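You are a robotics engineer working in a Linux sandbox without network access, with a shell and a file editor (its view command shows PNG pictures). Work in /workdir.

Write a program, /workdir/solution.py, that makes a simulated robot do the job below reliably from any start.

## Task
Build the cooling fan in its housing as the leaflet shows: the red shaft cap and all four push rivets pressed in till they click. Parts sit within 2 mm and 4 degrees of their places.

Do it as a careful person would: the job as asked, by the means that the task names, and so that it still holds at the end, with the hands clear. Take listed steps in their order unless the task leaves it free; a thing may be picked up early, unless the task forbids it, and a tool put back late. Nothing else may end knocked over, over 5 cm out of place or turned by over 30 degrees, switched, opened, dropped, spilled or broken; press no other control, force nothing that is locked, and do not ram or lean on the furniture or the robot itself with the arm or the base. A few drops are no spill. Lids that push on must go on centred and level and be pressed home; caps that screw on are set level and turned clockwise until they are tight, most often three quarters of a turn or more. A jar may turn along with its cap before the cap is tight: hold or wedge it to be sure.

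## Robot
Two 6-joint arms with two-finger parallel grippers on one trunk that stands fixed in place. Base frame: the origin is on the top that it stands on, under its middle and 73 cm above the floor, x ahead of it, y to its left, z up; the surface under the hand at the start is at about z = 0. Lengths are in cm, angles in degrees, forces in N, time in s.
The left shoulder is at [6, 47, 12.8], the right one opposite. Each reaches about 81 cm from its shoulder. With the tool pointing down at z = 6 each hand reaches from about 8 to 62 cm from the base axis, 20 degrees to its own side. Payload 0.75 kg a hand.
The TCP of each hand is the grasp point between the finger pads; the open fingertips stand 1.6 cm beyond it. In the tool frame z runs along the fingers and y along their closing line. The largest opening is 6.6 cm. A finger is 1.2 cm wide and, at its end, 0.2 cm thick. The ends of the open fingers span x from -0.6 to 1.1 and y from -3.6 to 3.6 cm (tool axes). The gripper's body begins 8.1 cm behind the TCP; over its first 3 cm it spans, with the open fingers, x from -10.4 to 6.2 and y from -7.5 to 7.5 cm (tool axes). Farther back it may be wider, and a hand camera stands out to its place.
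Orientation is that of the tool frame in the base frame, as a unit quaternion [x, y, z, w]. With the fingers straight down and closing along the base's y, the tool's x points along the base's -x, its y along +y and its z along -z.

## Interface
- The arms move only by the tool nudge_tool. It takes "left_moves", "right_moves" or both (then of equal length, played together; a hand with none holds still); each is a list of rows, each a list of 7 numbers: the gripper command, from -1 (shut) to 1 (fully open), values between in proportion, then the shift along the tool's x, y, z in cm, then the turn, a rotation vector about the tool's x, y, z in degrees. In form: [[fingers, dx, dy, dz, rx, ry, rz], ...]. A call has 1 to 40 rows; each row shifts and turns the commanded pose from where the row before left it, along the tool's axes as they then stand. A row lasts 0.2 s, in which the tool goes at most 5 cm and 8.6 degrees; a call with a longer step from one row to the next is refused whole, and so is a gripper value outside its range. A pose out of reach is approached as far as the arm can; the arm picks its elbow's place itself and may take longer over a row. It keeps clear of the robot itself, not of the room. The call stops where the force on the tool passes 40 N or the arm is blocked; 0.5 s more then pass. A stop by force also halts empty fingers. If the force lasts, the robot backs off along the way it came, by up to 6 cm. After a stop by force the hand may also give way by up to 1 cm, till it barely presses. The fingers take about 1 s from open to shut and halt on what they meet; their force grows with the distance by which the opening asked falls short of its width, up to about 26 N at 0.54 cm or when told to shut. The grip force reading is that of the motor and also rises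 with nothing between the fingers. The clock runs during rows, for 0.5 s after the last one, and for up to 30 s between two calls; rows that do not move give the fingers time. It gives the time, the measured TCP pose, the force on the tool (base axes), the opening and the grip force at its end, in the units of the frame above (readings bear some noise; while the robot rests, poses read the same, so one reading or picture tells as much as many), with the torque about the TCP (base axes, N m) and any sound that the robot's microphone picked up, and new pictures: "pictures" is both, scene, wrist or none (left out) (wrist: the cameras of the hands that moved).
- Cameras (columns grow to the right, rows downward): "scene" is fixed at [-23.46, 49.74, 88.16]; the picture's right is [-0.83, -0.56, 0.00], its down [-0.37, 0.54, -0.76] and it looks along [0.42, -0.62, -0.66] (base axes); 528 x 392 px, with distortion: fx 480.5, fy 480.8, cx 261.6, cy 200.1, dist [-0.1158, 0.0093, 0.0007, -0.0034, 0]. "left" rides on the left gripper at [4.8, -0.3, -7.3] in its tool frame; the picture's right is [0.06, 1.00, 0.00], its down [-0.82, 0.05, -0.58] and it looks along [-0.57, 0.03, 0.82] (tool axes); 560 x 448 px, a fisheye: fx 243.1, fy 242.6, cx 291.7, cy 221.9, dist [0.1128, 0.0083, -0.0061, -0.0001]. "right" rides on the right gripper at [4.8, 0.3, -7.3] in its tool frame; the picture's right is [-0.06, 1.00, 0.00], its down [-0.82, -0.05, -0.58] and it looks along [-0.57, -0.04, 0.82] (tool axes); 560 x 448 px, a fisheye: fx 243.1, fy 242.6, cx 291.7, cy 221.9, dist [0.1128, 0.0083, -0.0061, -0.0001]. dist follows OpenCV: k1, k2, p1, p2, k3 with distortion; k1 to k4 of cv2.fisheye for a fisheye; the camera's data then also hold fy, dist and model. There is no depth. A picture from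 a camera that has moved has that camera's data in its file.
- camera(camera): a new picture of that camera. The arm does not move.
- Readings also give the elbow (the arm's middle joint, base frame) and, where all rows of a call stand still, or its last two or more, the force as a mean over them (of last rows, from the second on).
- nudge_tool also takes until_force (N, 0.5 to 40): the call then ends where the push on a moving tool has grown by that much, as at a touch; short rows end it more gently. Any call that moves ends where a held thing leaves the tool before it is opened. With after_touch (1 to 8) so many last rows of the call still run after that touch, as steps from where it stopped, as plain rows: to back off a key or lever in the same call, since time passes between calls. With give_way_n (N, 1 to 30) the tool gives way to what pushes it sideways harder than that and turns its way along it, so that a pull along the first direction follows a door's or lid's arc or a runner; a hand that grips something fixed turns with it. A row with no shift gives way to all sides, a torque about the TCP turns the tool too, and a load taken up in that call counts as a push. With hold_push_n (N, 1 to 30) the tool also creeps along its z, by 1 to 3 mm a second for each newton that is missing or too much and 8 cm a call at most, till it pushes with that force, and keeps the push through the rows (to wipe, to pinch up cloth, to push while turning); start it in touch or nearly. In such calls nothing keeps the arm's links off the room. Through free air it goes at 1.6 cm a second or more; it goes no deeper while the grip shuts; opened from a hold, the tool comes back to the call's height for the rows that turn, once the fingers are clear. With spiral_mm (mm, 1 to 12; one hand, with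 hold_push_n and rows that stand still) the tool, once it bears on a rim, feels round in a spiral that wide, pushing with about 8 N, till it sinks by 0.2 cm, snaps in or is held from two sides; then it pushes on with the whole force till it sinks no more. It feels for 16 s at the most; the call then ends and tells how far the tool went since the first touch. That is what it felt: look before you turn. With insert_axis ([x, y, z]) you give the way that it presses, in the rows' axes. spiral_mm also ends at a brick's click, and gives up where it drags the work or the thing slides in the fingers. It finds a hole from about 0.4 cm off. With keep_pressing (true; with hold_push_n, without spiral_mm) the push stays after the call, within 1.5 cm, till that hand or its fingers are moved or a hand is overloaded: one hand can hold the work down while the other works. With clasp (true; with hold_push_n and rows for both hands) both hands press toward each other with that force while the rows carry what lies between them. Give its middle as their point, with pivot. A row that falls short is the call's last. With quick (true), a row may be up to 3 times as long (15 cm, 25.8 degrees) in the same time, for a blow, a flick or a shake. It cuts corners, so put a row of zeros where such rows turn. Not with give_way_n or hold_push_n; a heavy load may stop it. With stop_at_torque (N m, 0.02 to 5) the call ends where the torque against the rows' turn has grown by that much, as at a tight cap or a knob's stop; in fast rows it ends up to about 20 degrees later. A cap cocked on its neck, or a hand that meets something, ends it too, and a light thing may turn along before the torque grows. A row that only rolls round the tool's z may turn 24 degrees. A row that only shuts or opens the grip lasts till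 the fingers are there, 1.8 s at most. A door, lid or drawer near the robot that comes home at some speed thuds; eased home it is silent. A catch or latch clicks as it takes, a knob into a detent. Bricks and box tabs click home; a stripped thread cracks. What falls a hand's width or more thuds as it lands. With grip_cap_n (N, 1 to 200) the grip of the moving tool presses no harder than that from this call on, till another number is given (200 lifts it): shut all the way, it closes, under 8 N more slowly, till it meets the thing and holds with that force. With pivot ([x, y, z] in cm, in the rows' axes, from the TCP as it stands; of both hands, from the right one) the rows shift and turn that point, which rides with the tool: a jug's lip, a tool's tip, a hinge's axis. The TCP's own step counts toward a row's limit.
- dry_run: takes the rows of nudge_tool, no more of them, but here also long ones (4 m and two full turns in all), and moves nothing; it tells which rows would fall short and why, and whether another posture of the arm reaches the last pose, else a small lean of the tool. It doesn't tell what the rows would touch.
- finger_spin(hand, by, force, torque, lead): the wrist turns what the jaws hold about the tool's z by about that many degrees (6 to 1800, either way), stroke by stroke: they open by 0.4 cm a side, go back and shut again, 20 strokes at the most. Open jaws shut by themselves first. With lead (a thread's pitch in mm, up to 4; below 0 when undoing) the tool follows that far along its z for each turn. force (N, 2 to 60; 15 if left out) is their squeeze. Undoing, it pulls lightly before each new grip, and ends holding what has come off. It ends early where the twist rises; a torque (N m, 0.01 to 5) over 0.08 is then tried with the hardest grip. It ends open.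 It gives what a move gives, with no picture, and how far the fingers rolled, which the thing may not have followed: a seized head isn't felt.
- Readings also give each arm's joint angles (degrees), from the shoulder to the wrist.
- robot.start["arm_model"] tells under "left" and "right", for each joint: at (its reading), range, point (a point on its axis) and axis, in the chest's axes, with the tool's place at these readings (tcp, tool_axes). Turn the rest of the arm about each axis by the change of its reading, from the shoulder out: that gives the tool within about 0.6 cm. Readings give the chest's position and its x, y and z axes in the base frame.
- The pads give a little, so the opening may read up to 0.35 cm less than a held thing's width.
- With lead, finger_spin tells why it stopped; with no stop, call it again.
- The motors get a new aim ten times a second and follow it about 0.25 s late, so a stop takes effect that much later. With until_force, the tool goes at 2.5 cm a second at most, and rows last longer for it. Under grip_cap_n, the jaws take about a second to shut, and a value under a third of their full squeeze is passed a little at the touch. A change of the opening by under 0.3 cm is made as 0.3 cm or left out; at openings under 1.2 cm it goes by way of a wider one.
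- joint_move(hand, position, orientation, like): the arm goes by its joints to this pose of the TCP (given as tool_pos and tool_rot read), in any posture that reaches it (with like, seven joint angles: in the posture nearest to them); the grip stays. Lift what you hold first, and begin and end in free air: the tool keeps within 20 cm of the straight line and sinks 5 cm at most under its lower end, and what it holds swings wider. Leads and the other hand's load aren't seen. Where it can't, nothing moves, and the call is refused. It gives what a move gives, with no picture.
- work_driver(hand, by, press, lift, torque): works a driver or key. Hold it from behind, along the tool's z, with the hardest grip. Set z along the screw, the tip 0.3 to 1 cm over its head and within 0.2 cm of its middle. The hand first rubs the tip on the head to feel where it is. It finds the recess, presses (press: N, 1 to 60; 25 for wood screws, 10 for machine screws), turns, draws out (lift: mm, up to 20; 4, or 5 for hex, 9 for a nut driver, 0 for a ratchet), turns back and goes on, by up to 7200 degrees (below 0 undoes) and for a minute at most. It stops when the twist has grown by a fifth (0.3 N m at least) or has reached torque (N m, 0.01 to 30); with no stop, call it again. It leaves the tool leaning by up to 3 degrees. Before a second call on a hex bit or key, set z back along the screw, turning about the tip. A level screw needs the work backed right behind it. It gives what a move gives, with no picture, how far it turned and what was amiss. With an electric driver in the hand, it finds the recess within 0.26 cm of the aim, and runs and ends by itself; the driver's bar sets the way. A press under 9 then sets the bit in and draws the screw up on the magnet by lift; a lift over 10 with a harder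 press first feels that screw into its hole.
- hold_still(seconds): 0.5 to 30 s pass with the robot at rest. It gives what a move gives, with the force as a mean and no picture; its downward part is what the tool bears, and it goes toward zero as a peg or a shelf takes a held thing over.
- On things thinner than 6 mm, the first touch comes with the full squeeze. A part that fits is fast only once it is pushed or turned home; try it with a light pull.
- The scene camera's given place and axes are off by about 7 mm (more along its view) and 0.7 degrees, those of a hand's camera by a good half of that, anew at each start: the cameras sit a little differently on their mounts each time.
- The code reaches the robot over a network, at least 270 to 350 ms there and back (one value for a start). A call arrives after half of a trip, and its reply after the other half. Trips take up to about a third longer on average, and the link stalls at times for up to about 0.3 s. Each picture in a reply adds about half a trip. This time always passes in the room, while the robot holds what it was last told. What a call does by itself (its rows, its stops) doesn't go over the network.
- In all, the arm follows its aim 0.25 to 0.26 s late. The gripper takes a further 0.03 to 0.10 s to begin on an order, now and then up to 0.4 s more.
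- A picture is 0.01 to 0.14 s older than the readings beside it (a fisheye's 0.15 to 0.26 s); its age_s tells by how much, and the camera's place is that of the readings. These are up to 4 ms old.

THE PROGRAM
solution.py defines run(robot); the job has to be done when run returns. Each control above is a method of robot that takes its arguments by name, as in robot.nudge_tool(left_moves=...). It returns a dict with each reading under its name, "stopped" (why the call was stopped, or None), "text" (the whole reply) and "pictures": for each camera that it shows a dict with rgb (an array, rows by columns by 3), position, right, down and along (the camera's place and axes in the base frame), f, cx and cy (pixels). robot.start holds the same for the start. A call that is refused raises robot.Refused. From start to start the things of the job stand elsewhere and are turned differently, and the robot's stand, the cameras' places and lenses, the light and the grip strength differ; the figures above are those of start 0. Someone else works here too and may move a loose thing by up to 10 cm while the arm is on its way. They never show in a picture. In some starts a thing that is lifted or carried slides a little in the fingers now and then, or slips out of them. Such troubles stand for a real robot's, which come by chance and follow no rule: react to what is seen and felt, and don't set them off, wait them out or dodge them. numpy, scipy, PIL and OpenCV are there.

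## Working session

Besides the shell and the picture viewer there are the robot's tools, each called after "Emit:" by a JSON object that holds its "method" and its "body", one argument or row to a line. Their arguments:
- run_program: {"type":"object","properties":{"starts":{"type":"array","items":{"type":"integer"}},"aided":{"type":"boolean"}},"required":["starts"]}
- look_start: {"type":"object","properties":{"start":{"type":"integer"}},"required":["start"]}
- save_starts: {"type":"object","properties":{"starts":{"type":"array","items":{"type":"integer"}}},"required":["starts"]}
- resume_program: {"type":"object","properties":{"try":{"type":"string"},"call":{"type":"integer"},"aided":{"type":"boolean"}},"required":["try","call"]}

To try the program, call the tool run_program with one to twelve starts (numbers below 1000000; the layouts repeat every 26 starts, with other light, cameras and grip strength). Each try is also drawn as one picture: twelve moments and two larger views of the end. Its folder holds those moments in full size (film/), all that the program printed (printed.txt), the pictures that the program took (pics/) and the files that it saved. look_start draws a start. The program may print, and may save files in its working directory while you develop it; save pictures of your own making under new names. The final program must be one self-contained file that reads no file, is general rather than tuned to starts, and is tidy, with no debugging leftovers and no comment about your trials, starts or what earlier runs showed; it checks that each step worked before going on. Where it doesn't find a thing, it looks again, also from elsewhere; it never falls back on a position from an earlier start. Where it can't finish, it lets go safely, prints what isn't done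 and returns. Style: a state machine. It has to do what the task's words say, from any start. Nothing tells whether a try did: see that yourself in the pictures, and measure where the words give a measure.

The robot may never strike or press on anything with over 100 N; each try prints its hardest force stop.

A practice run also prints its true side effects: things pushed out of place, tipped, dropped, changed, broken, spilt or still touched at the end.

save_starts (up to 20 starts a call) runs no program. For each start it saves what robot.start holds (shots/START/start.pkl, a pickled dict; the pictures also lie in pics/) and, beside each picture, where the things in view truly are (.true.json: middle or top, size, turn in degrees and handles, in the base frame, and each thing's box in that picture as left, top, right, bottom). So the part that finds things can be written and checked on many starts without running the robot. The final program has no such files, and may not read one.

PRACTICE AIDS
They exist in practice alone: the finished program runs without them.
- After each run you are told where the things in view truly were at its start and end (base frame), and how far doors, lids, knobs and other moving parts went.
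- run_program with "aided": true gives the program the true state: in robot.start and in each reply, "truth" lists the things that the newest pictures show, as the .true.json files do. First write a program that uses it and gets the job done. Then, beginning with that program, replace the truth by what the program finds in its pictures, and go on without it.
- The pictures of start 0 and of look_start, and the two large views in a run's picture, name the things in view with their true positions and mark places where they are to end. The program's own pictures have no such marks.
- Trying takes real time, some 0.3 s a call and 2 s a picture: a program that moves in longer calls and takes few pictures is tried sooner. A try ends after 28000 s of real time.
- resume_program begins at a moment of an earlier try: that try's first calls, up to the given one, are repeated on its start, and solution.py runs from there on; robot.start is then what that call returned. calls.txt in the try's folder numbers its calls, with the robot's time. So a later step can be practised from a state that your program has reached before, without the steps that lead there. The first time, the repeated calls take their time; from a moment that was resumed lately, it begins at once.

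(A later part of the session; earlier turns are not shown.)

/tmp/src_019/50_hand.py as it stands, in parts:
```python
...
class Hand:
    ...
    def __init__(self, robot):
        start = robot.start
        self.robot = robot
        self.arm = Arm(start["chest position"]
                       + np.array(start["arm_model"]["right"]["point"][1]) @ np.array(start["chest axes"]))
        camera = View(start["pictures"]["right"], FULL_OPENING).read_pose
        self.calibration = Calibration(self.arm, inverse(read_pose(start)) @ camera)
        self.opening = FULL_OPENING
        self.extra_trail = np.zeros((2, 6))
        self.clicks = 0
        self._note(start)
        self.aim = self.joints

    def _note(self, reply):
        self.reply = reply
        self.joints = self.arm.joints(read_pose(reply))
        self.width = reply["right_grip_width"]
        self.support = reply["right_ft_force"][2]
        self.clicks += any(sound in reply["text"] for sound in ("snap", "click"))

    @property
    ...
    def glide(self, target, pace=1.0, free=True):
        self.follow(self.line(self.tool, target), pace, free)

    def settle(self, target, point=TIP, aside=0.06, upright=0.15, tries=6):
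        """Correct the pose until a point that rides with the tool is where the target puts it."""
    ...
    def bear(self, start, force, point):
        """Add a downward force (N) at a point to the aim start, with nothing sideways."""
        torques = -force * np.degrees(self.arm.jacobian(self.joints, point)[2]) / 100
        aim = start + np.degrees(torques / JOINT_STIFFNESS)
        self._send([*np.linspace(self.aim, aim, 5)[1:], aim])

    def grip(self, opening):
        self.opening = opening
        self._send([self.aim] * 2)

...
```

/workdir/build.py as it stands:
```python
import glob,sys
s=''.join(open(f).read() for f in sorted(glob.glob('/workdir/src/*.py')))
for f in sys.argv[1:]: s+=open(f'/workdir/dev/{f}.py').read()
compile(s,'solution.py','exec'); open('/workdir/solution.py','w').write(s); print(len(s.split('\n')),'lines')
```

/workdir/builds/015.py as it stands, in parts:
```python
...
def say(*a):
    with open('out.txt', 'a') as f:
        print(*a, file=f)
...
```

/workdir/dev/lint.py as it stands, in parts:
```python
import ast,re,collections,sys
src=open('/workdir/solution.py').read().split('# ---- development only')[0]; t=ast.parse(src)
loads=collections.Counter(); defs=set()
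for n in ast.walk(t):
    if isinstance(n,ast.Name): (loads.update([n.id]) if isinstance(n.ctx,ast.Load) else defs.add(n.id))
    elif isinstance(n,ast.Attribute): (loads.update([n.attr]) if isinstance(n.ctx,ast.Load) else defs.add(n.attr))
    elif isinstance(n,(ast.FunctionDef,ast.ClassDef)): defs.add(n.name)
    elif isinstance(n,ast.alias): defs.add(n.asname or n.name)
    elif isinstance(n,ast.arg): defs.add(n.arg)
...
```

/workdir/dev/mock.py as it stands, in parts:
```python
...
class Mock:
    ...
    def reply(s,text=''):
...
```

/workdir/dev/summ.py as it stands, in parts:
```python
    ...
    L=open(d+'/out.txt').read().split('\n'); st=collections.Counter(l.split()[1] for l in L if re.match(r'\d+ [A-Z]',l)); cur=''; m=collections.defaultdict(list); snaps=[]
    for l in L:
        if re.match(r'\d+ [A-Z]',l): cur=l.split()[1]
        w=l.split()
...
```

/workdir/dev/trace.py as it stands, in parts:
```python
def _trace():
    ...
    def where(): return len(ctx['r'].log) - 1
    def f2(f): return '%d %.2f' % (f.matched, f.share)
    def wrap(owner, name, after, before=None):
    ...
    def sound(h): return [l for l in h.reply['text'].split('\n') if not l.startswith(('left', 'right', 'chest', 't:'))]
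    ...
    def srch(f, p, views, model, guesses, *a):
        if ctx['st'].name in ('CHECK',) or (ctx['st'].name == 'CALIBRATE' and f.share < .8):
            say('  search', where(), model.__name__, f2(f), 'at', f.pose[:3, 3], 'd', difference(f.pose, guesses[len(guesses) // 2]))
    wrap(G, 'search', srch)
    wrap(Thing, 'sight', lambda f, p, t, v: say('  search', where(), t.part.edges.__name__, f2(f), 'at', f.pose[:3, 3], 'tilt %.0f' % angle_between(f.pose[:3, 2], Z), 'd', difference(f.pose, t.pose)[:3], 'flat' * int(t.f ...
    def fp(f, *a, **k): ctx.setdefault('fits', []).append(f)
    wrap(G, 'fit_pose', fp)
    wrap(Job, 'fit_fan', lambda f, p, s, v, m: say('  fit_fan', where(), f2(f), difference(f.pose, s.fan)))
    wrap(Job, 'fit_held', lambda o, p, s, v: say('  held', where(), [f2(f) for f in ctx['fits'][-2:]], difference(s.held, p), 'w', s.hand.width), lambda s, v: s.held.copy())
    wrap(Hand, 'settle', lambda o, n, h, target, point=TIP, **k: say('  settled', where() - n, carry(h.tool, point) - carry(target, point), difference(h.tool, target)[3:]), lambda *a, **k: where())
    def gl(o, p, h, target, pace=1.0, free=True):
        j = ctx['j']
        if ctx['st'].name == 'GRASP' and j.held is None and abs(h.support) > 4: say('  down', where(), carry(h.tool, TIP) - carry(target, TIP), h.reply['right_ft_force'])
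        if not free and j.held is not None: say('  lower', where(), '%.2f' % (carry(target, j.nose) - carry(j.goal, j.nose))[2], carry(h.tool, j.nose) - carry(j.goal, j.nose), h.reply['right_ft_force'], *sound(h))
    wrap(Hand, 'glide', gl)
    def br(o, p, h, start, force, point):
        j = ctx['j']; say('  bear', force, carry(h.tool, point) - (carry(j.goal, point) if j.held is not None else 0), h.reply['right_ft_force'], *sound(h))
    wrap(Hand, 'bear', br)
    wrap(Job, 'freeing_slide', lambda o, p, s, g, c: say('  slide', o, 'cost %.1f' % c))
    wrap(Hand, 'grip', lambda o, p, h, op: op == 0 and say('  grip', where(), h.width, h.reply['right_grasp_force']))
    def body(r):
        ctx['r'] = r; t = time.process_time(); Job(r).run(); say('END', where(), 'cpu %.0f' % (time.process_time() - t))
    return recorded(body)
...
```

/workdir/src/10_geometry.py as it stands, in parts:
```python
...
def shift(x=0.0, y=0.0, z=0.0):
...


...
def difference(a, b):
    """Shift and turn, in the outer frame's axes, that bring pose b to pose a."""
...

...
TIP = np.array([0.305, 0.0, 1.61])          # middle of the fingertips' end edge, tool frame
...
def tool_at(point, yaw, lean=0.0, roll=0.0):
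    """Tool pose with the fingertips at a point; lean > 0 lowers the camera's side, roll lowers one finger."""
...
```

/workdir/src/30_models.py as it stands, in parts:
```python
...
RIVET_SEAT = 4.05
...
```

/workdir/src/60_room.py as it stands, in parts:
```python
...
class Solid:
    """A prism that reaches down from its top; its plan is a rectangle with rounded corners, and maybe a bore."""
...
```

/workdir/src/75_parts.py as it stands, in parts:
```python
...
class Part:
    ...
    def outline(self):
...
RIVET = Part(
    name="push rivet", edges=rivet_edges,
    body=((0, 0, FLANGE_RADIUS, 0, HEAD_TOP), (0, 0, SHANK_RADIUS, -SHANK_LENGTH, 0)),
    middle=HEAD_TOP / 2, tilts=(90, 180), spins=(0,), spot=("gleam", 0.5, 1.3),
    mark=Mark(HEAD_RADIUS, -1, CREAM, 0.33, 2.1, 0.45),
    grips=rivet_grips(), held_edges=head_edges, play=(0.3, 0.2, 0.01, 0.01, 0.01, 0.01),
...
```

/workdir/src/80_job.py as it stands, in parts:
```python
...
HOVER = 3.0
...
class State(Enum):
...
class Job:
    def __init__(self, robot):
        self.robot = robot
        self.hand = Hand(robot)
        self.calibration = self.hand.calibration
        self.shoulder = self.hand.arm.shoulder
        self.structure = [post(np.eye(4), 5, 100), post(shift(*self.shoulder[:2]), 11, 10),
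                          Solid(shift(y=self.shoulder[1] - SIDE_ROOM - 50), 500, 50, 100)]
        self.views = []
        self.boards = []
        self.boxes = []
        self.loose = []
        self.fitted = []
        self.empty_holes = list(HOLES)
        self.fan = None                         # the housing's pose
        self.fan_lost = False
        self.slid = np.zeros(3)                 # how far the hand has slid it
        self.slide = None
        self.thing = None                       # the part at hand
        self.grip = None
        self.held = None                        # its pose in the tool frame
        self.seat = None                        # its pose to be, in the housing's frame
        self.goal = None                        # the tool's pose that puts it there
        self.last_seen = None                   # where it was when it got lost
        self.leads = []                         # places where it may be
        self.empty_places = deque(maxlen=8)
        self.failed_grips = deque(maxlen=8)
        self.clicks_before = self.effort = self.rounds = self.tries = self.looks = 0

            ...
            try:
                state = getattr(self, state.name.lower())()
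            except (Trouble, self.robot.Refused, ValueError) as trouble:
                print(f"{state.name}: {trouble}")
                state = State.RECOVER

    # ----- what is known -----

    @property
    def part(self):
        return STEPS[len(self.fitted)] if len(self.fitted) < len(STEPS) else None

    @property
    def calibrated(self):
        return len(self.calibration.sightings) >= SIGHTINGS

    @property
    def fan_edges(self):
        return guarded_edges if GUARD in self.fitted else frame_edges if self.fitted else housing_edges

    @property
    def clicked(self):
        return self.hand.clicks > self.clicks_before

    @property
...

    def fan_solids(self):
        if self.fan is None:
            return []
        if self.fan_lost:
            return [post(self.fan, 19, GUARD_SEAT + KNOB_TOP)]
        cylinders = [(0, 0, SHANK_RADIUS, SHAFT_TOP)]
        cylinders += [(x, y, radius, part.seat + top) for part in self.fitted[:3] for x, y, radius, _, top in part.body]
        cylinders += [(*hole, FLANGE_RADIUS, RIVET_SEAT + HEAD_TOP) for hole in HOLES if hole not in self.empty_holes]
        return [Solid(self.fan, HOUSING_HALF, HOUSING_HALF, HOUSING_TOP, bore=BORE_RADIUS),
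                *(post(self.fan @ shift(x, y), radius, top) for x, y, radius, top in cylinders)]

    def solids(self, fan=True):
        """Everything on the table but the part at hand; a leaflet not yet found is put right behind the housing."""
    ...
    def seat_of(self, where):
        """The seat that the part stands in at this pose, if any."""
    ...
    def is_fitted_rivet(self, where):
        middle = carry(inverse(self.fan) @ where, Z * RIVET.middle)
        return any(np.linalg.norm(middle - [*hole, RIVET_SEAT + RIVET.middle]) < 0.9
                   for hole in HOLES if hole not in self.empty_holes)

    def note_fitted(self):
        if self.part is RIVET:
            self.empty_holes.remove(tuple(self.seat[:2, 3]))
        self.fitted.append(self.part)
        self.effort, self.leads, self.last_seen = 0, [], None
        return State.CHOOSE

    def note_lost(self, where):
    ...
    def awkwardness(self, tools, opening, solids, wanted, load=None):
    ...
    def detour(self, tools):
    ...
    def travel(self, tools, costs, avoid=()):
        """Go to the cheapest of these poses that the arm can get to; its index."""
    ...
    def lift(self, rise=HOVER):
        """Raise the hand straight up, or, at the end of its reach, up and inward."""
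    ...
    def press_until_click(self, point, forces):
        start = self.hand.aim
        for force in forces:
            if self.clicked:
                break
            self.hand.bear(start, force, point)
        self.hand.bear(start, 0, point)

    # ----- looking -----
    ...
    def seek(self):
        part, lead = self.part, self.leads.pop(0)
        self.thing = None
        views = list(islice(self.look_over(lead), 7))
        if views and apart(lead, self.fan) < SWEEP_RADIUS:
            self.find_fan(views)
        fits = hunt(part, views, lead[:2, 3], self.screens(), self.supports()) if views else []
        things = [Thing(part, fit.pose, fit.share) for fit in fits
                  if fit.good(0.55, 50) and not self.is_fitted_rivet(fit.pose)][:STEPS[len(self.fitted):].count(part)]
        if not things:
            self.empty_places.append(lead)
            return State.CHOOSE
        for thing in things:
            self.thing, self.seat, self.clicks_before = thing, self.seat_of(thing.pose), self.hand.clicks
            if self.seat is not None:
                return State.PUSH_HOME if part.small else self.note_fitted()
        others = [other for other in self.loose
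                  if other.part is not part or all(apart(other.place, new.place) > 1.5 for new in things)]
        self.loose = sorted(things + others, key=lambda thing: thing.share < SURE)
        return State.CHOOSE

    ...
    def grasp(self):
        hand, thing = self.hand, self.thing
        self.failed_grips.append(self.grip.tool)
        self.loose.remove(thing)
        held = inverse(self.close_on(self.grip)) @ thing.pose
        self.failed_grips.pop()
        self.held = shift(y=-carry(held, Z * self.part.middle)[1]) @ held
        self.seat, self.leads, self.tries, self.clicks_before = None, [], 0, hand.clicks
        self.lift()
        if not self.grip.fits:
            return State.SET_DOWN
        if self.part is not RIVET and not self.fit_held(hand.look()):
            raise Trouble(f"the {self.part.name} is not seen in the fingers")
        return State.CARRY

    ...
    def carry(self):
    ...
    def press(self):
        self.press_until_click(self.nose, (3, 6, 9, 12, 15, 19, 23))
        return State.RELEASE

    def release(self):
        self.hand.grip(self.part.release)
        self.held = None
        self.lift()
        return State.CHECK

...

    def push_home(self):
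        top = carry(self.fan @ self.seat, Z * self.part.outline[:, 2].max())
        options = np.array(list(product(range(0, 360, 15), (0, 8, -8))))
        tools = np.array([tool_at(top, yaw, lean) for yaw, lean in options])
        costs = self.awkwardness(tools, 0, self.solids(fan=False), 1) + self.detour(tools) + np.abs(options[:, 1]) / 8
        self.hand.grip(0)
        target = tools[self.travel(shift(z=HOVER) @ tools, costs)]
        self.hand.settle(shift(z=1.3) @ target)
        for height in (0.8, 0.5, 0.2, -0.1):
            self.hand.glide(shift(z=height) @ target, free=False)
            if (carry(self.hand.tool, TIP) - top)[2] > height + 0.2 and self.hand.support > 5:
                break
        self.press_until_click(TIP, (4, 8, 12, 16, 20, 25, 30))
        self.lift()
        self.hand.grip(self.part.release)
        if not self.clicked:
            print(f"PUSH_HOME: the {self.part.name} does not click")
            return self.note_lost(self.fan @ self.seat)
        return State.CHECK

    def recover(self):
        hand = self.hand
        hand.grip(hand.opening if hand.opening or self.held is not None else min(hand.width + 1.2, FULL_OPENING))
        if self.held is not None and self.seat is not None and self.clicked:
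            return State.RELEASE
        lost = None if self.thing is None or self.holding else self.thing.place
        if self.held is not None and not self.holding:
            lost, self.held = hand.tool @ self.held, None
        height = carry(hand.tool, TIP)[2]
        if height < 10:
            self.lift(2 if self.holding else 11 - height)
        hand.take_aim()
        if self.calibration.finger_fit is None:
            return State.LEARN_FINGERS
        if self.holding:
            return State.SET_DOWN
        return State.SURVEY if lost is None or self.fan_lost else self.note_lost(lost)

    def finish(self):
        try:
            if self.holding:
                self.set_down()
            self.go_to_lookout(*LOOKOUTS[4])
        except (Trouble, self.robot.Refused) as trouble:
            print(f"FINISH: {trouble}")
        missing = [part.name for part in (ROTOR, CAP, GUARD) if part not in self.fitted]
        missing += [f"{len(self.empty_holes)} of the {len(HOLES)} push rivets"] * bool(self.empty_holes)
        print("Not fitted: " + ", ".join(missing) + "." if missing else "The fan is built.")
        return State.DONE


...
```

```bash
cd /workdir; python - <<'EOF'
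def sub(p,a,b):
    s=open(p).read(); assert s.count(a)==1,(p,a); open(p,'w').write(s.replace(a,b))
H='src/50_hand.py'; J='src/80_job.py'
sub(H,'''        self.clicks = 0
''','''        self.clicks = self.pops = 0             # how often a part has been heard to go home, and to come loose
''')
sub(H,'''        self.clicks += any(sound in reply["text"] for sound in ("snap", "click"))
''','''        heard = str(reply.get("heard"))
        self.clicks += heard.count("snap") + heard.count("click")
        self.pops += heard.count("pop")
''')
sub(J,'''        self.fitted = []
''','''        self.fitted = []
        self.silent = []                        # fitted parts that no push has made click
''')
sub(J,"self.clicks_before = self.effort = self.rounds = self.tries = self.looks = 0","self.effort = self.rounds = self.tries = self.looks = self.pushes = 0")
sub(J,'''        return self.hand.clicks > self.clicks_before
''','''        """Whether the part at hand has been heard to go home, and all those before it are still home."""
        return self.hand.clicks - self.hand.pops > sum(part.small for part in self.fitted) - len(self.silent)
''')
sub(J,'''    def fan_solids(self):''','''    @property
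    def filled_holes(self):
        return [hole for hole in HOLES if hole not in self.empty_holes]

    def fan_solids(self):''')
sub(J,"for hole in HOLES if hole not in self.empty_holes]\n        return [Solid(self.fan","for hole in self.filled_holes]\n        return [Solid(self.fan")
sub(J,'''        return any(np.linalg.norm(middle - [*hole, RIVET_SEAT + RIVET.middle]) < 0.9
                   for hole in HOLES if hole not in self.empty_holes)
''','''        return any(np.linalg.norm(middle - [*hole, RIVET_SEAT + RIVET.middle]) < 0.9 for hole in self.filled_holes)
''')
sub(J,"self.effort, self.leads, self.last_seen = 0, [], None","self.effort, self.pushes, self.leads, self.last_seen = 0, 0, [], None")
sub(J,'''        start = self.hand.aim
        for force in forces:
            if self.clicked:
                break
            self.hand.bear(start, force, point)
        self.hand.bear(start, 0, point)
''','''        start, clicks = self.hand.aim, self.hand.clicks
        for force in forces:
            if self.clicked or self.hand.clicks > clicks:
                break
            self.hand.bear(start, force, point)

    def push_on(self, top):
        """Press on the top of a part with the shut fingertips."""
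        options = np.array(list(product(range(0, 360, 15), (0, 8, -8))))
        tools = np.array([tool_at(top, yaw, lean) for yaw, lean in options])
        costs = self.awkwardness(tools, 0, self.solids(fan=False), 1) + self.detour(tools) + np.abs(options[:, 1]) / 8
        self.hand.grip(0)
        target = tools[self.travel(shift(z=HOVER) @ tools, costs)]
        self.hand.settle(shift(z=1.3) @ target)
        for height in (0.8, 0.5, 0.2, -0.1):
            self.hand.glide(shift(z=height) @ target, free=False)
            if (carry(self.hand.tool, TIP) - top)[2] > height + 0.2 and self.hand.support > 5:
                break
        self.press_until_click(TIP, (4, 8, 12, 16, 20, 25, 30))
        self.lift()
''')
sub(J,"self.thing, self.seat, self.clicks_before = thing, self.seat_of(thing.pose), self.hand.clicks","self.thing, self.seat = thing, self.seat_of(thing.pose)")
sub(J,"self.seat, self.leads, self.tries, self.clicks_before = None, [], 0, hand.clicks","self.seat, self.leads, self.tries = None, [], 0")
sub(J,'''    def release(self):
''','''    def release(self):
        """The fingers open while the hand still bears down, or the arm would pull at the part as it springs back."""
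''')
s=open(J).read()
old=s[s.index('    def push_home(self):'):s.index('    def recover(self):')]
new='''    def push_home(self):
        part, seats = self.part, [self.seat]
        if self.hand.pops:      # it may be an earlier rivet that has come loose
            seats += [shift(*hole, RIVET_SEAT) for hole in self.filled_holes]
        for seat in seats:
            if not self.clicked:
                self.push_on(carry(self.fan @ seat, Z * part.outline[:, 2].max()))
        self.hand.grip(part.release)
        if self.clicked:
            return State.CHECK
        print(f"PUSH_HOME: the {part.name} does not click")
        self.pushes += 1
        if self.pushes < 4:
            return self.note_lost(self.fan @ self.seat)
        self.silent.append(part)
        return self.note_fitted()

'''
sub(J,old,new)
sub(J,'''        print("Not fitted: " + ", ".join(missing) + "." if missing else "The fan is built.")
''','''        missing += [f"a {part.name} that has not clicked" for part in self.silent]
        print("Not done: " + ", ".join(missing) + "." if missing else "The fan is built.")
''')
EOF
grep -n "clicks_before" src/*.py dev/trace.py dev/faults.py; awk '/CARRY push rivet/{c++} c>=1' runs/022_start69/out.txt | grep "INSERT\|lower\|fit_fan\|held" | grep -v "lower .* \(0.40\|0.10\|1.90\) " | cut -c1-100 | head -64; awk '/INSERT shaft/{c++} c>=1' runs/022_start69/out.txt | head -14 | cut -c1-100
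```

```text
  held 281 ['15 0.62', '15 0.62'] [ 0.01 -0.03  0.01 -0.    0.   -0.  ] w 1.19
  fit_fan 281 74 0.76 [ 0.04 -0.01 -0.01 -0.05  0.08 -0.03]
  held 287 ['16 0.67', '16 0.67'] [ 0.    0.01  0.   -0.   -0.   -0.  ] w 1.19
  fit_fan 287 50 0.61 [-0.03  0.03 -0.06  0.02 -0.01 -0.  ]
291 INSERT push rivet t=494
  lower 292 1.10 [ 0.15 -0.    1.13] [-2.0, -0.1, 2.5]
  lower 293 0.80 [0.06 0.14 1.1 ] [2.5, 3.9, 0.4]
  lower 294 0.50 [0.03 0.05 0.82] [-2.2, -1.7, 6.0]
  lower 295 0.20 [0.03 0.09 0.58] [-1.6, -0.7, 6.1]
  lower 296 -0.10 [0.07 0.09 0.13] [-0.4, -0.5, 4.9]
  fit_fan 303 91 0.71 [ 0.19  0.07 -0.03 -0.05  0.15  0.93]
  lower 322 -0.10 [0.01 0.11 0.  ] [0.3, 1.7, 9.0]
  held 343 ['24 1.00', '24 1.00'] [ 0.12  0.01  0.09  0.   -0.    0.  ] w 1.19
  fit_fan 343 81 0.85 [ 0.   -0.   -0.06 -0.13 -0.08  0.12]
  held 350 ['24 1.00', '24 1.00'] [-0. -0. -0.  0. -0.  0.] w 1.19
  fit_fan 350 49 0.63 [-0.02 -0.   -0.09 -0.03 -0.03 -0.01]
354 INSERT push rivet t=592
  lower 355 1.10 [0.01 0.01 1.16] [1.2, 1.4, 1.7]
  lower 356 0.80 [-0.06  0.01  0.76] [0.4, -0.7, 2.4]
  lower 357 0.50 [-0.09 -0.01  0.69] [0.4, -0.9, 3.6]
  lower 358 0.20 [-0.03  0.05  0.27] [1.1, 0.9, 2.6]
  lower 359 -0.10 [-0.03  0.08  0.24] [0.1, -1.0, 4.4]
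  fit_fan 366 93 0.75 [ 0.03  0.08 -0.06 -0.17 -0.12 -0.57]
  lower 385 -0.10 [ 0.07  0.08 -0.03] [0.0, -1.8, 4.4]
  held 406 ['23 0.96', '23 0.96'] [-0.02  0.01 -0.01  0.   -0.    0.  ] w 1.19
  fit_fan 406 190 0.76 [-0.04 -0.03 -0.04  0.1   0.02 -0.06]
  held 412 ['23 0.96', '23 0.96'] [-0. -0. -0.  0. -0.  0.] w 1.19
  fit_fan 412 173 0.78 [-0.01 -0.02 -0.04  0.11  0.1  -0.  ]
414 INSERT push rivet t=690
  lower 415 1.10 [ 0.07 -0.03  1.04] [-0.2, -0.2, 1.8]
  lower 416 0.80 [ 0.05 -0.01  0.92] [0.2, 1.1, 2.8]
  lower 417 0.50 [ 0.03 -0.01  0.75] [0.9, -0.6, 3.7]
  lower 418 0.20 [-0.    0.05  0.21] [1.6, 0.7, 3.5]
  lower 419 -0.10 [-0.01  0.05  0.21] [2.1, 1.7, 6.4]
  fit_fan 425 197 0.74 [ 0.04  0.07 -0.07  0.08 -0.02  0.49]
  lower 443 -0.10 [-0.02  0.07 -0.02] [0.2, 0.9, 2.1]
  held 463 ['7 0.29', '24 1.00'] [ 0.3   0.    0.22 -0.   -0.   -0.  ] w 1.19
  fit_fan 463 100 0.82 [-0.03  0.03 -0.02  0.06 -0.    0.01]
  held 470 ['24 1.00', '24 1.00'] [-0.  0. -0.  0. -0.  0.] w 1.19
  fit_fan 470 117 0.80 [-0.    0.   -0.03  0.06 -0.09 -0.01]
476 INSERT push rivet t=783
  lower 477 1.10 [-0.01 -0.08  1.08] [-5.9, -4.1, 0.8]
  lower 478 0.80 [ 0.08 -0.02  0.78] [-2.6, -4.6, 1.2]
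  lower 479 0.50 [0.02 0.12 0.55] [1.2, 1.2, 2.0]
  lower 480 0.20 [-0.01  0.12  0.44] [0.8, 1.9, 2.9]
  lower 481 -0.10 [-0.02  0.15  0.34] [-2.8, -2.5, 6.5]
  fit_fan 487 108 0.74 [ 0.15  0.12 -0.04  0.09 -0.02 -0.76]
198 INSERT shaft cap t=352
  lower 199 0.70 [0.14 0.14 0.92] [-5.8, -8.8, -0.9]
  lower 200 0.35 [0.12 0.21 0.66] [2.1, 2.0, 4.3]
  lower 201 0.10 [0.14 0.24 0.64] [1.7, 2.9, 7.1]
  lower 202 1.50 [ 0.09 -0.01  1.37] [0.6, -0.7, -3.1]
   T shaft cap 35.2 -3.3 5.4 -22.0 1 [4.9, 6.0]
202 ALIGN shaft cap t=356
  held 203 ['20 1.00', '20 1.00'] [ 0.01 -0.    0.07 -0.01 -0.43  0.  ] w 1.48
  fit_fan 203 113 0.92 [ 0.   -0.01  0.03  0.06  0.01 -0.06]
  settled 6 [0.13 0.1  0.18] [ 0.49 -0.11 -0.03]
  held 210 ['20 1.00', '20 1.00'] [-0.02 -0.    0.04 -0.   -0.22 -0.  ] w 1.48
  fit_fan 210 120 0.94 [-0.01  0.02  0.02  0.04  0.07  0.12]
  settled 1 [-0.    0.02  0.01] [ 0.6  -0.36 -0.06]
211 INSERT shaft cap t=367
```

```bash
cd /workdir; awk '/INSERT shaft/{c++} c>=2' runs/022_start69/out.txt | grep -v "held\|fit_fan\|ALIGN\|T fan" | head -44 | cut -c1-100; grep -h -A3 "CARRY shaft" runs/022_start69/out.txt | grep " go"; echo; for r in runs/02[12]_*; do echo -n "$(basename $r | cut -c10-):$(grep -c 'INSERT shaft' $r/out.txt)/$(grep -c 'INSERT push' $r/out.txt) "; done
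```

```text
211 INSERT shaft cap t=367
  lower 212 0.70 [0.05 0.04 0.81] [-5.5, -8.7, -1.3]
  lower 213 0.35 [-0.03  0.09  0.47] [0.9, 1.9, 2.3]
  lower 214 0.10 [0.05 0.04 0.41] [4.6, 6.7, 1.6]
   T shaft cap 35.2 -3.2 4.6 -22.0 0 [4.0, 5.2]
214 PRESS shaft cap t=371
  bear 3 [0.02 0.01 0.37] [2.1, 4.1, 3.1]
  bear 6 [-0.04 -0.09  0.1 ] [0.6, 3.1, 0.4]
  bear 9 [-0.13 -0.19 -0.04] [-3.2, -4.5, 0.8]
  bear 12 [-0.11 -0.17 -0.06] [1.0, 3.2, 7.1]
  bear 15 [-0.1  -0.18 -0.07] [1.3, 2.2, 9.4]
  bear 19 [-0.1  -0.15 -0.16] [-2.2, -2.1, 10.5] heard: snap
  bear 0 [-0.04 -0.38 -0.18] [0.0, -0.1, -4.9]
   T shaft cap 35.1 -3.6 4.0 -22.0 0 [3.5, 4.6]
221 RELEASE shaft cap t=383
223 CHECK shaft cap t=388
  search 224 cap_edges 44 1.00 at [35.63 -3.39  3.51] d [-0.01 -0.01 -0.07  0.62  0.12 -0.  ]
224 CHOOSE finger guard t=389
224 APPROACH finger guard t=389
  go 227 [ 12. -15. 139.  -1.  57.  -3.] cost 0.29/0.29 miss [ 0.01  0.24 -0.16]
  search 228 guard_edges 222 0.91 at [ 28.27 -42.46  -0.09] tilt 0 d [-0.07 -0.09 -0.15] flat
228 APPROACH finger guard t=396
  go 230 [ 12. -15. 139.  -1.  57.  -4.] cost 0.02/0.02 miss [ 0.04  0.33 -0.02]
230 GRASP finger guard t=399
  settled 2 [-0.03  0.06  0.03] [ 0.33 -0.62  0.33]
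  settled 2 [ 0.06 -0.01  0.03] [-0.13  0.12  0.06]
  grip 237 3.15 33.3
   T finger guard 27.6 -42.8 4.5 -134.0 0 [3.1, 5.9]
239 CARRY finger guard t=411
  go 241 [ 51.  33.  63.  -1.  84. 100.] cost -0.50/-0.50 miss [ 0.04 -0.1   0.36]
   T finger guard 37.7 -6.8 8.6 161.0 1 [7.1, 10.1]
  settled 6 [-0.11 -0.26 -0.1 ] [-0.59  0.21 -0.36]
  settled 2 [-0.02 -0.02 -0.13] [-0.23  0.28 -0.44]
   T finger guard 35.1 -3.6 6.1 160.0 0 [4.7, 7.5]
251 INSERT finger guard t=430
  lower 252 0.90 [ 0.   -0.05  0.84] [6.2, 7.3, -0.5]
  lower 253 0.60 [ 0.12 -0.12  0.57] [0.7, 2.1, 1.5]
  lower 254 0.30 [0.04 0.02 0.41] [0.5, 1.1, 1.6]
  lower 255 0.00 [-0.01 -0.02  0.14] [-0.1, 0.6, 1.2]
  lower 256 -0.30 [ 0.01 -0.01  0.  ] [1.5, 2.2, 8.2]
   T finger guard 35.1 -3.6 4.9 160.0 1 [3.5, 6.3]
256 RELEASE finger guard t=436
258 CHECK finger guard t=440
  search 259 guard_edges 215 0.87 at [35.67 -3.31  3.39] d [ 0.01  0.02 -0.08 -0.27 -0.09  0.15]
  go 186 [56. 39. 57. -1. 86.  2.] cost 0.21/0.21 miss [-0.09 -0.01  0.55]

33:1/4 34:1/4 35:1/4 36:1/4 38:1/3 41:1/4 43:1/4 44:1/4 46:1/5 47:1/6 49:1/6 51:1/5 59:1/4 60:1/4 62:1/4 64:1/4 68:1/5 69:2/4 72:1/4 73:1/4 
```

```bash
cd /workdir; sed -i 's/(3, 6, 9, 12, 15, 19, 23))/(3, 6, 9, 12, 15, 19, 23, 27))/; s/(4, 8, 12, 16, 20, 25, 30))/(4, 8, 12, 16, 20, 25, 30, 35))/' src/80_job.py; grep "solve" runs/022_start69/out.txt; awk '/GRASP rotor/{c++} /CHOOSE shaft/{c=-9} c>=1' runs/022_start69/out.txt | cut -c1-110 | head -70
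```

```text
  solve 2 142.4 [ 0.01 -1.18  0.95  4.71  1.15 -2.69] [38.92 -3.52]
  solve 9 2.0 [ 0.    0.09  0.08  0.89 -2.02 -0.3 ] [35.76 -2.8 ]
104 GRASP rotor t=225
  settled 1 [0.03 0.08 0.  ] [ 0.04  0.09 -0.14]
  settled 3 [ 0.06 -0.03 -0.04] [ 0.04 -0.03 -0.17]
  grip 111 4.0 33.1
  held 113 ['120 0.89', '119 0.88'] [ 0.02  0.02  0.01 -0.1  -0.17 -0.08] w 4.0
   T fan rotor 41.9 -22.0 4.0 -95.0 0 [2.8, 5.2]
113 CARRY rotor t=237
  go 115 [56. 39. 54. -1. 89. 17.] cost 0.20/0.20 miss [ 0.02 -0.11  0.42]
   T fan rotor 35.2 -3.2 8.3 -63.0 0 [7.0, 9.5]
115 ALIGN rotor t=241
  held 116 ['111 0.82', '111 0.82'] [ 0.    0.   -0.01 -0.13 -0.04 -0.08] w 4.0
  fit_fan 116 42 0.95 [ 0.    0.01 -0.   -0.01 -0.02  0.03]
  settled 3 [-0.05  0.02  0.05] [-0.01 -0.24 -0.55]
  held 120 ['112 0.83', '112 0.83'] [ 0.   -0.   -0.    0.04  0.04  0.1 ] w 4.0
  fit_fan 120 72 0.95 [ 0.02 -0.    0.01  0.08 -0.01 -0.03]
  settled 6 [-0.05  0.05 -0.08] [ 0.39 -0.43 -0.19]
   T fan rotor 35.2 -3.0 5.8 -63.0 0 [4.5, 7.0]
126 INSERT rotor t=254
  lower 127 3.10 [-0.02  0.06  3.35] [-6.0, -7.2, -1.7]
  lower 128 2.70 [0.01 0.06 2.97] [-1.5, -2.2, 2.5]
  lower 129 2.20 [0.06 0.08 2.88] [0.4, 0.6, 6.5]
  lower 130 4.10 [0.06 0.06 4.03] [-0.4, 0.5, -1.8]
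   T fan rotor 35.2 -3.1 6.3 -64.0 3 [4.7, 7.9]
130 ALIGN rotor t=260
  held 131 ['99 0.74', '100 0.74'] [ 0.12  0.02  0.   -0.49  3.17  0.69] w 3.99
  fit_fan 131 73 0.94 [-0.03 -0.03  0.    0.08 -0.02  0.04]
  settled 1 [-0.03  0.03 -0.1 ] [-0.18  0.41  0.05]
  held 133 ['102 0.76', '102 0.76'] [ 0.01  0.   -0.01 -0.04  0.01 -0.01] w 3.99
  fit_fan 133 78 0.99 [ 0.01 -0.02 -0.02  0.09 -0.01 -0.01]
  settled 4 [ 0.01  0.05 -0.14] [-0.03 -0.25  0.17]
137 INSERT rotor t=268
  lower 138 3.10 [0.17 0.   3.25] [0.7, 2.1, 2.4]
  lower 139 2.70 [-0.03  0.09  3.02] [-1.2, -1.7, 4.1]
  lower 140 2.20 [0.03 0.06 2.43] [0.6, 1.0, 2.8]
  lower 141 1.00 [-0.01  0.08  1.37] [-0.9, 1.2, 6.0]
  lower 142 0.40 [0.04 0.11 0.99] [-1.5, -0.1, 6.0]
  lower 143 4.10 [-0.04  0.07  4.04] [-0.7, -0.4, -3.8]
143 ALIGN rotor t=277
  held 144 ['103 0.76', '103 0.76'] [ 0.08  0.01 -0.01 -0.13  2.26  0.68] w 3.99
  fit_fan 144 82 1.00 [-0.06 -0.15 -0.    0.13 -0.01  0.39]
  settled 6 [ 0.02 -0.12 -0.15] [-0.63 -0.37  0.44]
  held 151 ['60 0.44', '63 0.46'] [ 0.    0.   -0.01 -0.12  0.   -0.02] w 3.99
  fit_fan 151 76 0.96 [ 0.02  0.02 -0.02  0.1  -0.01 -0.  ]
  settled 3 [ 0.03 -0.05 -0.06] [ 0.17 -0.39 -0.14]
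   T fan rotor 35.3 -3.3 5.8 -63.0 0 [4.5, 7.0]
154 INSERT rotor t=290
  lower 155 3.10 [ 0.02 -0.    3.26] [-4.4, -6.5, -2.1]
  lower 156 2.70 [-0.    0.03  3.1 ] [-1.7, -1.7, 3.2]
  lower 157 4.10 [-0.02 -0.03  3.95] [0.5, 0.7, -3.7]
   T fan rotor 35.3 -3.3 6.2 -63.0 1 [4.9, 7.5]
157 ALIGN rotor t=294
  held 158 ['93 0.69', '68 0.50'] [-0.   -0.    0.    0.08  0.04  0.1 ] w 3.99
  fit_fan 158 82 1.00 [-0.03 -0.   -0.01  0.11  0.01  0.01]
  settled 1 [-0.01  0.05  0.04] [-0.09 -0.01  0.01]
  held 160 ['105 0.78', '105 0.78'] [-0.   -0.    0.01  0.03  0.03  0.02] w 3.99
  fit_fan 160 66 0.93 [ 0.03  0.01 -0.02  0.06 -0.01  0.03]
  settled 1 [-0.03  0.01  0.13] [-0.04 -0.09  0.06]
   T fan rotor 35.0 -3.2 6.0 -63.0 0 [4.7, 7.2]
161 INSERT rotor t=299
  lower 162 3.10 [ 0.05 -0.07  3.03] [0.8, 1.9, 1.3]
  lower 163 2.70 [0.07 0.04 2.92] [1.7, 2.4, 0.4]
  lower 164 2.20 [ 0.04 -0.05  2.24] [-2.2, -2.8, 0.4]
  lower 165 1.00 [ 0.05 -0.07  1.11] [0.9, 0.0, 2.4]
  lower 166 0.40 [ 0.01 -0.02  0.5 ] [0.5, -0.6, 2.3]
  lower 167 0.00 [0.02 0.02 0.13] [-0.2, -0.1, 1.0]
  lower 168 -0.25 [0.04 0.01 0.03] [-1.0, 0.5, 7.6]
   T fan rotor 35.1 -3.2 2.2 -62.0 0 [1.0, 3.5]
168 RELEASE rotor t=308
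170 CHECK rotor t=312
  fit_fan 171 160 0.80 [-0.05 -0.01  0.01  0.09  0.06 -0.04]
```

```bash
cd /workdir; cat > dev/popper.py <<'EOF'


def _popper():
    """test only: pull the cap and every second rivet loose again after its click"""
    press = Job.press; done = set()
    def g(s):
        start = s.hand.aim; out = press(s); n = len(s.fitted)
        if n in (1, 3, 6) and n not in done:
            done.add(n)
            for force in (0, -4, -8):
                if s.clicked: s.hand.bear(start, force, s.nose)
        return out
    Job.press = g
_popper()
EOF
python - <<'EOF'
p='/workdir/dev/trace.py'; s=open(p).read()
s=s.replace("""wrap(Hand, 'grip', lambda o, p, h, op: op == 0 and say('  grip', where(), h.width, h.reply['right_grasp_force']))""",
"""wrap(Hand, 'grip', lambda o, p, h, op: (op == 0 and say('  grip', where(), h.width, h.reply['right_grasp_force'])) or (ctx['st'].name == 'RELEASE' and say('  opened', where(), carry(h.tool, TIP) - carry(p, TIP), difference(h.tool, p)[3:], h.reply['right_ft_force'], *sound(h))), lambda h, op: h.tool)
    wrap(Hand, '_note', lambda o, p, h, r: r.get('heard') and say('  HEARD', where(), ctx['st'].name, r['heard']))""")
s=s.replace("[f2(f) for f in ctx['fits'][-2:]]","[f2(max(ctx['fits'][-2 if s.part.small else -4:], key=lambda f: f.matched))]")
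open(p,'w').write(s)
p='/workdir/dev/summ.py'; s=open(p).read()
s=s.replace("""    for l in L:
        if 'injected'""","""    print('     heard',' '.join(l.split(None,2)[2].replace('PRESS snap','s').replace(' ',':') for l in L if l.startswith('  HEARD')))
    for l in L:
        if 'injected'""")
open(p,'w').write(s)
EOF
python build.py recorder popper trace; python dev/lint.py
```

```text
2232 lines
unused ['_', 'redness']
finger_edges {'eye'}
hub_edges {'eye'}
long []
```

Emit:
{"method": "run_program", "body": {
  "starts": [73,36,69,6],
  "aided": true
}}

```text
start 73: the program ran to its end; ended at 778 s after 450 calls; force stops 1, the hardest at 56 N; side effects: none; picture: runs/023_start73/film.png
truly, at the start (base frame, cm): fan housing middle [35.2, -2.2, 2.1], turned -107.0 degrees; fan rotor middle [36.4, -20.4, 1.2], turned -84.0 degrees; finger guard middle [36.4, -35.7, 1.4], turned 83.0 degrees; shaft cap middle [24.8, -21.6, 0.6], turned -31.0 degrees; push rivet middle [24.9, 1.8, 0.7], turned 75.0 degrees; push rivet middle [27.0, -15.6, 0.7], turned -14.0 degrees; push rivet middle [14.0, -34.0, 0.7], turned 90.0 degrees; push rivet middle [12.2, 0.3, 0.7], turned 33.0 degrees; board transformer middle [29.0, 11.2, 2.9], turned 0.0 degrees; finned rectifier middle [37.0, 11.3, 3.0], turned 0.0 degrees; terminal block middle [22.0, 11.2, 2.0], turned -90.0 degrees; rivet rack middle [19.0, -9.0, 0.8], turned -90.0 degrees; grey parts pad middle [30.0, 14.5, 1.1], turned -90.0 degrees; control card middle [36.5, 17.9, 3.2], turned 180.0 degrees; cartridge fuse middle [28.5, 17.8, 1.7], turned -90.0 degrees; cartridge fuse middle [22.5, 17.8, 1.7], turned -90.0 degrees
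truly, at the end (base frame, cm): fan housing middle [35.8, -1.9, 2.1], turned -106.0 degrees; fan rotor middle [35.8, -1.9, 2.2], turned -74.0 degrees; finger guard middle [35.8, -1.9, 4.9], turned -16.0 degrees; shaft cap middle [35.8, -1.9, 4.0], turned -17.0 degrees; push rivet middle [29.3, -5.5, 4.0], turned -159.0 degrees; push rivet middle [42.3, 1.7, 4.0], turned -165.0 degrees; push rivet middle [32.2, 4.6, 4.0], turned -148.0 degrees; push rivet middle [39.4, -8.4, 4.0], turned -79.0 degrees; cooling fan leaflet middle [55.3, -23.7, 13.3], turned -90.0 degrees; power board leaflet middle [57.4, 35.0, 13.3], turned -90.0 degrees; pink parts pad middle [30.0, 55.5, 0.6], turned -90.0 degrees; control card middle [36.5, 17.9, 3.2], turned 180.0 degrees; cartridge fuse middle [28.5, 17.8, 1.7], turned -90.0 degrees; cartridge fuse middle [22.5, 17.8, 1.7], turned -90.0 degrees; grey parts pad middle [30.0, 14.5, 1.1], turned -90.0 degrees; finned rectifier middle [37.0, 11.3, 3.0], turned 0.0 degrees
RELEASE: a move fell short
SET_DOWN: stopped in row 2 (right hand): the force on the tool passed its limit at 56 N (the readings are from after the stop); the commanded pose is now the measured one
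The fan is built.

start 36: the program ran to its end; ended at 796 s after 420 calls; force stops 0; side effects: none; picture: runs/023_start36/film.png
truly, at the start (base frame, cm): fan housing middle [35.6, -5.4, 2.1], turned 89.0 degrees; fan rotor middle [39.2, -23.8, 1.2], turned -92.0 degrees; finger guard middle [32.0, -39.6, 1.4], turned 24.0 degrees; shaft cap middle [43.6, -37.1, 0.6], turned 116.0 degrees; push rivet middle [19.2, -2.2, 0.7], turned 148.0 degrees; push rivet middle [20.6, -27.4, 0.7], turned 137.0 degrees; push rivet middle [11.4, 1.1, 0.7], turned -43.0 degrees; push rivet middle [30.5, -18.0, 0.7], turned -52.0 degrees; board transformer middle [34.0, 11.2, 2.9], turned 0.0 degrees; finned rectifier middle [42.0, 11.3, 3.0], turned 0.0 degrees; terminal block middle [27.0, 11.2, 2.0], turned -90.0 degrees; grey parts pad middle [35.0, 14.5, 1.1], turned -90.0 degrees; control card middle [41.5, 17.9, 3.2], turned 180.0 degrees; cartridge fuse middle [33.5, 17.8, 1.7], turned -90.0 degrees; cartridge fuse middle [27.5, 17.8, 1.7], turned -90.0 degrees; rivet rack middle [24.0, -9.0, 0.8], turned -90.0 degrees
truly, at the end (base frame, cm): fan housing middle [36.1, -5.1, 2.1], turned 93.0 degrees; fan rotor middle [36.1, -5.0, 2.2], turned -100.0 degrees; finger guard middle [36.1, -5.0, 4.9], turned 93.0 degrees; shaft cap middle [36.1, -5.1, 4.0], turned 130.0 degrees; push rivet middle [41.6, -10.1, 4.0], turned 130.0 degrees; push rivet middle [31.1, -10.5, 4.0], turned 152.0 degrees; push rivet middle [30.6, -0.1, 4.0], turned -48.0 degrees; push rivet middle [41.1, 0.4, 4.0], turned -150.0 degrees; cooling fan leaflet middle [58.0, -27.3, 13.3], turned -89.0 degrees; pink parts pad middle [35.0, 55.5, 0.6], turned -90.0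 degrees; control card middle [41.5, 17.9, 3.2], turned 180.0 degrees; power board leaflet middle [62.4, 35.0, 13.3], turned -90.0 degrees; cartridge fuse middle [33.5, 17.8, 1.7], turned -90.0 degrees; cartridge fuse middle [27.5, 17.8, 1.7], turned -90.0 degrees; grey parts pad middle [35.0, 14.5, 1.1], turned -90.0 degrees; board transformer middle [34.0, 11.2, 2.9], turned 0.0 degrees
The fan is built.

start 69: the program ran to its end; ended at 1062 s after 548 calls; force stops 0; side effects: none; picture: runs/023_start69/film.png
truly, at the start (base frame, cm): fan housing middle [41.3, -3.5, 2.1], turned -23.0 degrees; fan rotor middle [41.9, -22.0, 1.2], turned -95.0 degrees; finger guard middle [27.6, -42.7, 1.4], turned -134.0 degrees; shaft cap middle [42.1, -34.2, 0.6], turned -63.0 degrees; push rivet middle [17.5, -2.3, 0.7], turned -126.0 degrees; push rivet middle [31.1, -27.1, 0.7], turned 102.0 degrees; push rivet middle [29.0, 4.7, 0.7], turned 36.0 degrees; push rivet middle [12.3, 1.5, 0.7], turned 4.0 degrees; board transformer middle [34.0, 11.2, 2.9], turned 0.0 degrees; terminal block middle [27.0, 11.2, 2.0], turned -90.0 degrees; rivet rack middle [24.0, -9.0, 0.8], turned -90.0 degrees; finned rectifier middle [42.0, 11.3, 3.0], turned 0.0 degrees; grey parts pad middle [35.0, 14.5, 1.1], turned -90.0 degrees; cartridge fuse middle [27.5, 17.8, 1.7], turned -90.0 degrees; cartridge fuse middle [33.5, 17.8, 1.7], turned -90.0 degrees; control card middle [41.5, 17.9, 3.2], turned 180.0 degrees
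truly, at the end (base frame, cm): fan housing middle [42.4, -3.4, 2.1], turned -27.0 degrees; fan rotor middle [42.4, -3.4, 2.2], turned -54.0 degrees; finger guard middle [42.4, -3.4, 4.9], turned -27.0 degrees; shaft cap middle [42.4, -3.4, 4.0], turned -27.0 degrees; push rivet middle [44.7, -10.5, 4.0], turned -59.0 degrees; push rivet middle [49.4, -1.1, 4.0], turned -170.0 degrees; push rivet middle [40.1, 3.6, 4.0], turned -62.0 degrees; push rivet middle [35.3, -5.7, 4.0], turned -58.0 degrees; cooling fan leaflet middle [61.8, -25.0, 13.3], turned -92.0 degrees; pink parts pad middle [35.0, 55.5, 0.6], turned -90.0 degrees; control card middle [41.5, 17.9, 3.2], turned 180.0 degrees; power board leaflet middle [62.4, 35.0, 13.3], turned -90.0 degrees; cartridge fuse middle [33.5, 17.8, 1.7], turned -90.0 degrees; cartridge fuse middle [27.5, 17.8, 1.7], turned -90.0 degrees; grey parts pad middle [35.0, 14.5, 1.1], turned -90.0 degrees; board transformer middle [34.0, 11.2, 2.9], turned 0.0 degrees
CHECK: the finger guard is not home
ALIGN: the housing is not where it was
The fan is built.

start 6: the program ran to its end; ended at 3439 s after 1478 calls; force stops 1, the hardest at 43 N; side effects: none; picture: runs/023_start6/film.png
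truly, at the start (base frame, cm): fan housing middle [37.0, -10.9, 2.1], turned 92.0 degrees; fan rotor middle [35.8, -26.5, 1.2], turned -83.0 degrees; finger guard middle [27.7, -45.0, 1.4], turned 154.0 degrees; shaft cap middle [41.4, -39.4, 0.6], turned 128.0 degrees; push rivet middle [14.4, -11.5, 0.7], turned 101.0 degrees; push rivet middle [18.0, -16.1, 0.7], turned -130.0 degrees; push rivet middle [44.7, -1.3, 0.7], turned -35.0 degrees; board transformer middle [34.0, 6.2, 2.9], turned 0.0 degrees; terminal block middle [27.0, 6.2, 2.0], turned -90.0 degrees; cartridge fuse middle [27.5, 12.8, 1.7], turned -90.0 degrees; finned rectifier middle [42.0, 6.3, 3.0], turned 0.0 degrees; grey parts pad middle [35.0, 9.5, 1.1], turned -90.0 degrees; cartridge fuse middle [33.5, 12.8, 1.7], turned -90.0 degrees; control card middle [41.5, 12.9, 3.2], turned 180.0 degrees; rivet rack middle [24.0, -14.0, 0.8], turned -90.0 degrees; cooling fan leaflet middle [59.8, -28.1, 13.3], turned -90.0 degrees
truly, at the end (base frame, cm): fan housing middle [35.3, -5.9, 2.1], turned 97.0 degrees; fan rotor middle [35.3, -5.9, 2.2], turned -51.0 degrees; finger guard middle [35.3, -5.9, 4.9], turned -83.0 degrees; shaft cap middle [35.3, -5.9, 4.0], turned 179.0 degrees; push rivet middle [29.5, -1.3, 4.0], turned -160.0 degrees; push rivet middle [39.9, -0.1, 4.0], turned -164.0 degrees; push rivet middle [41.1, -10.5, 4.0], turned -44.0 degrees; push rivet middle [50.1, -26.0, 1.1], turned 102.0 degrees; pink parts pad middle [35.0, 50.5, 0.6], turned -90.0 degrees; power board leaflet middle [62.4, 30.0, 13.3], turned -90.0 degrees; control card middle [41.5, 12.9, 3.2], turned 180.0 degrees; rivet rack middle [24.0, -14.0, 0.8], turned -90.0 degrees; cartridge fuse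 middle [33.5, 12.8, 1.7], turned -90.0 degrees; cartridge fuse middle [27.5, 12.8, 1.7], turned -90.0 degrees; grey parts pad middle [35.0, 9.5, 1.1], turned -90.0 degrees; board transformer middle [34.0, 6.2, 2.9], turned 0.0 degrees
CARRY: stopped in row 20 (right hand): the held thing left the tool; the commanded pose is now the measured one
CHECK: the push rivet is not home
PRESS: stopped in row 5 (right hand): the force on the tool passed its limit at 43 N (the readings are from after the stop); the commanded pose is now the measured one
GRASP: the fingers have missed their hold
GRASP: the fingers have missed their hold
APPROACH: there is no room to take the push rivet
APPROACH: there is no room to take the push rivet
SEEK: there is no clear way to go
SURVEY: there is no clear way to go
SURVEY: there is no clear way to go
SURVEY: there is no clear way to go
SURVEY: there is no clear way to go
SURVEY: there is no clear way to go
SURVEY: there is no clear way to go
SURVEY: there is no clear way to go
SURVEY: there is no clear way to go
FINISH: there is no clear way to go
Not done: 1 of the 4 push rivets.
```

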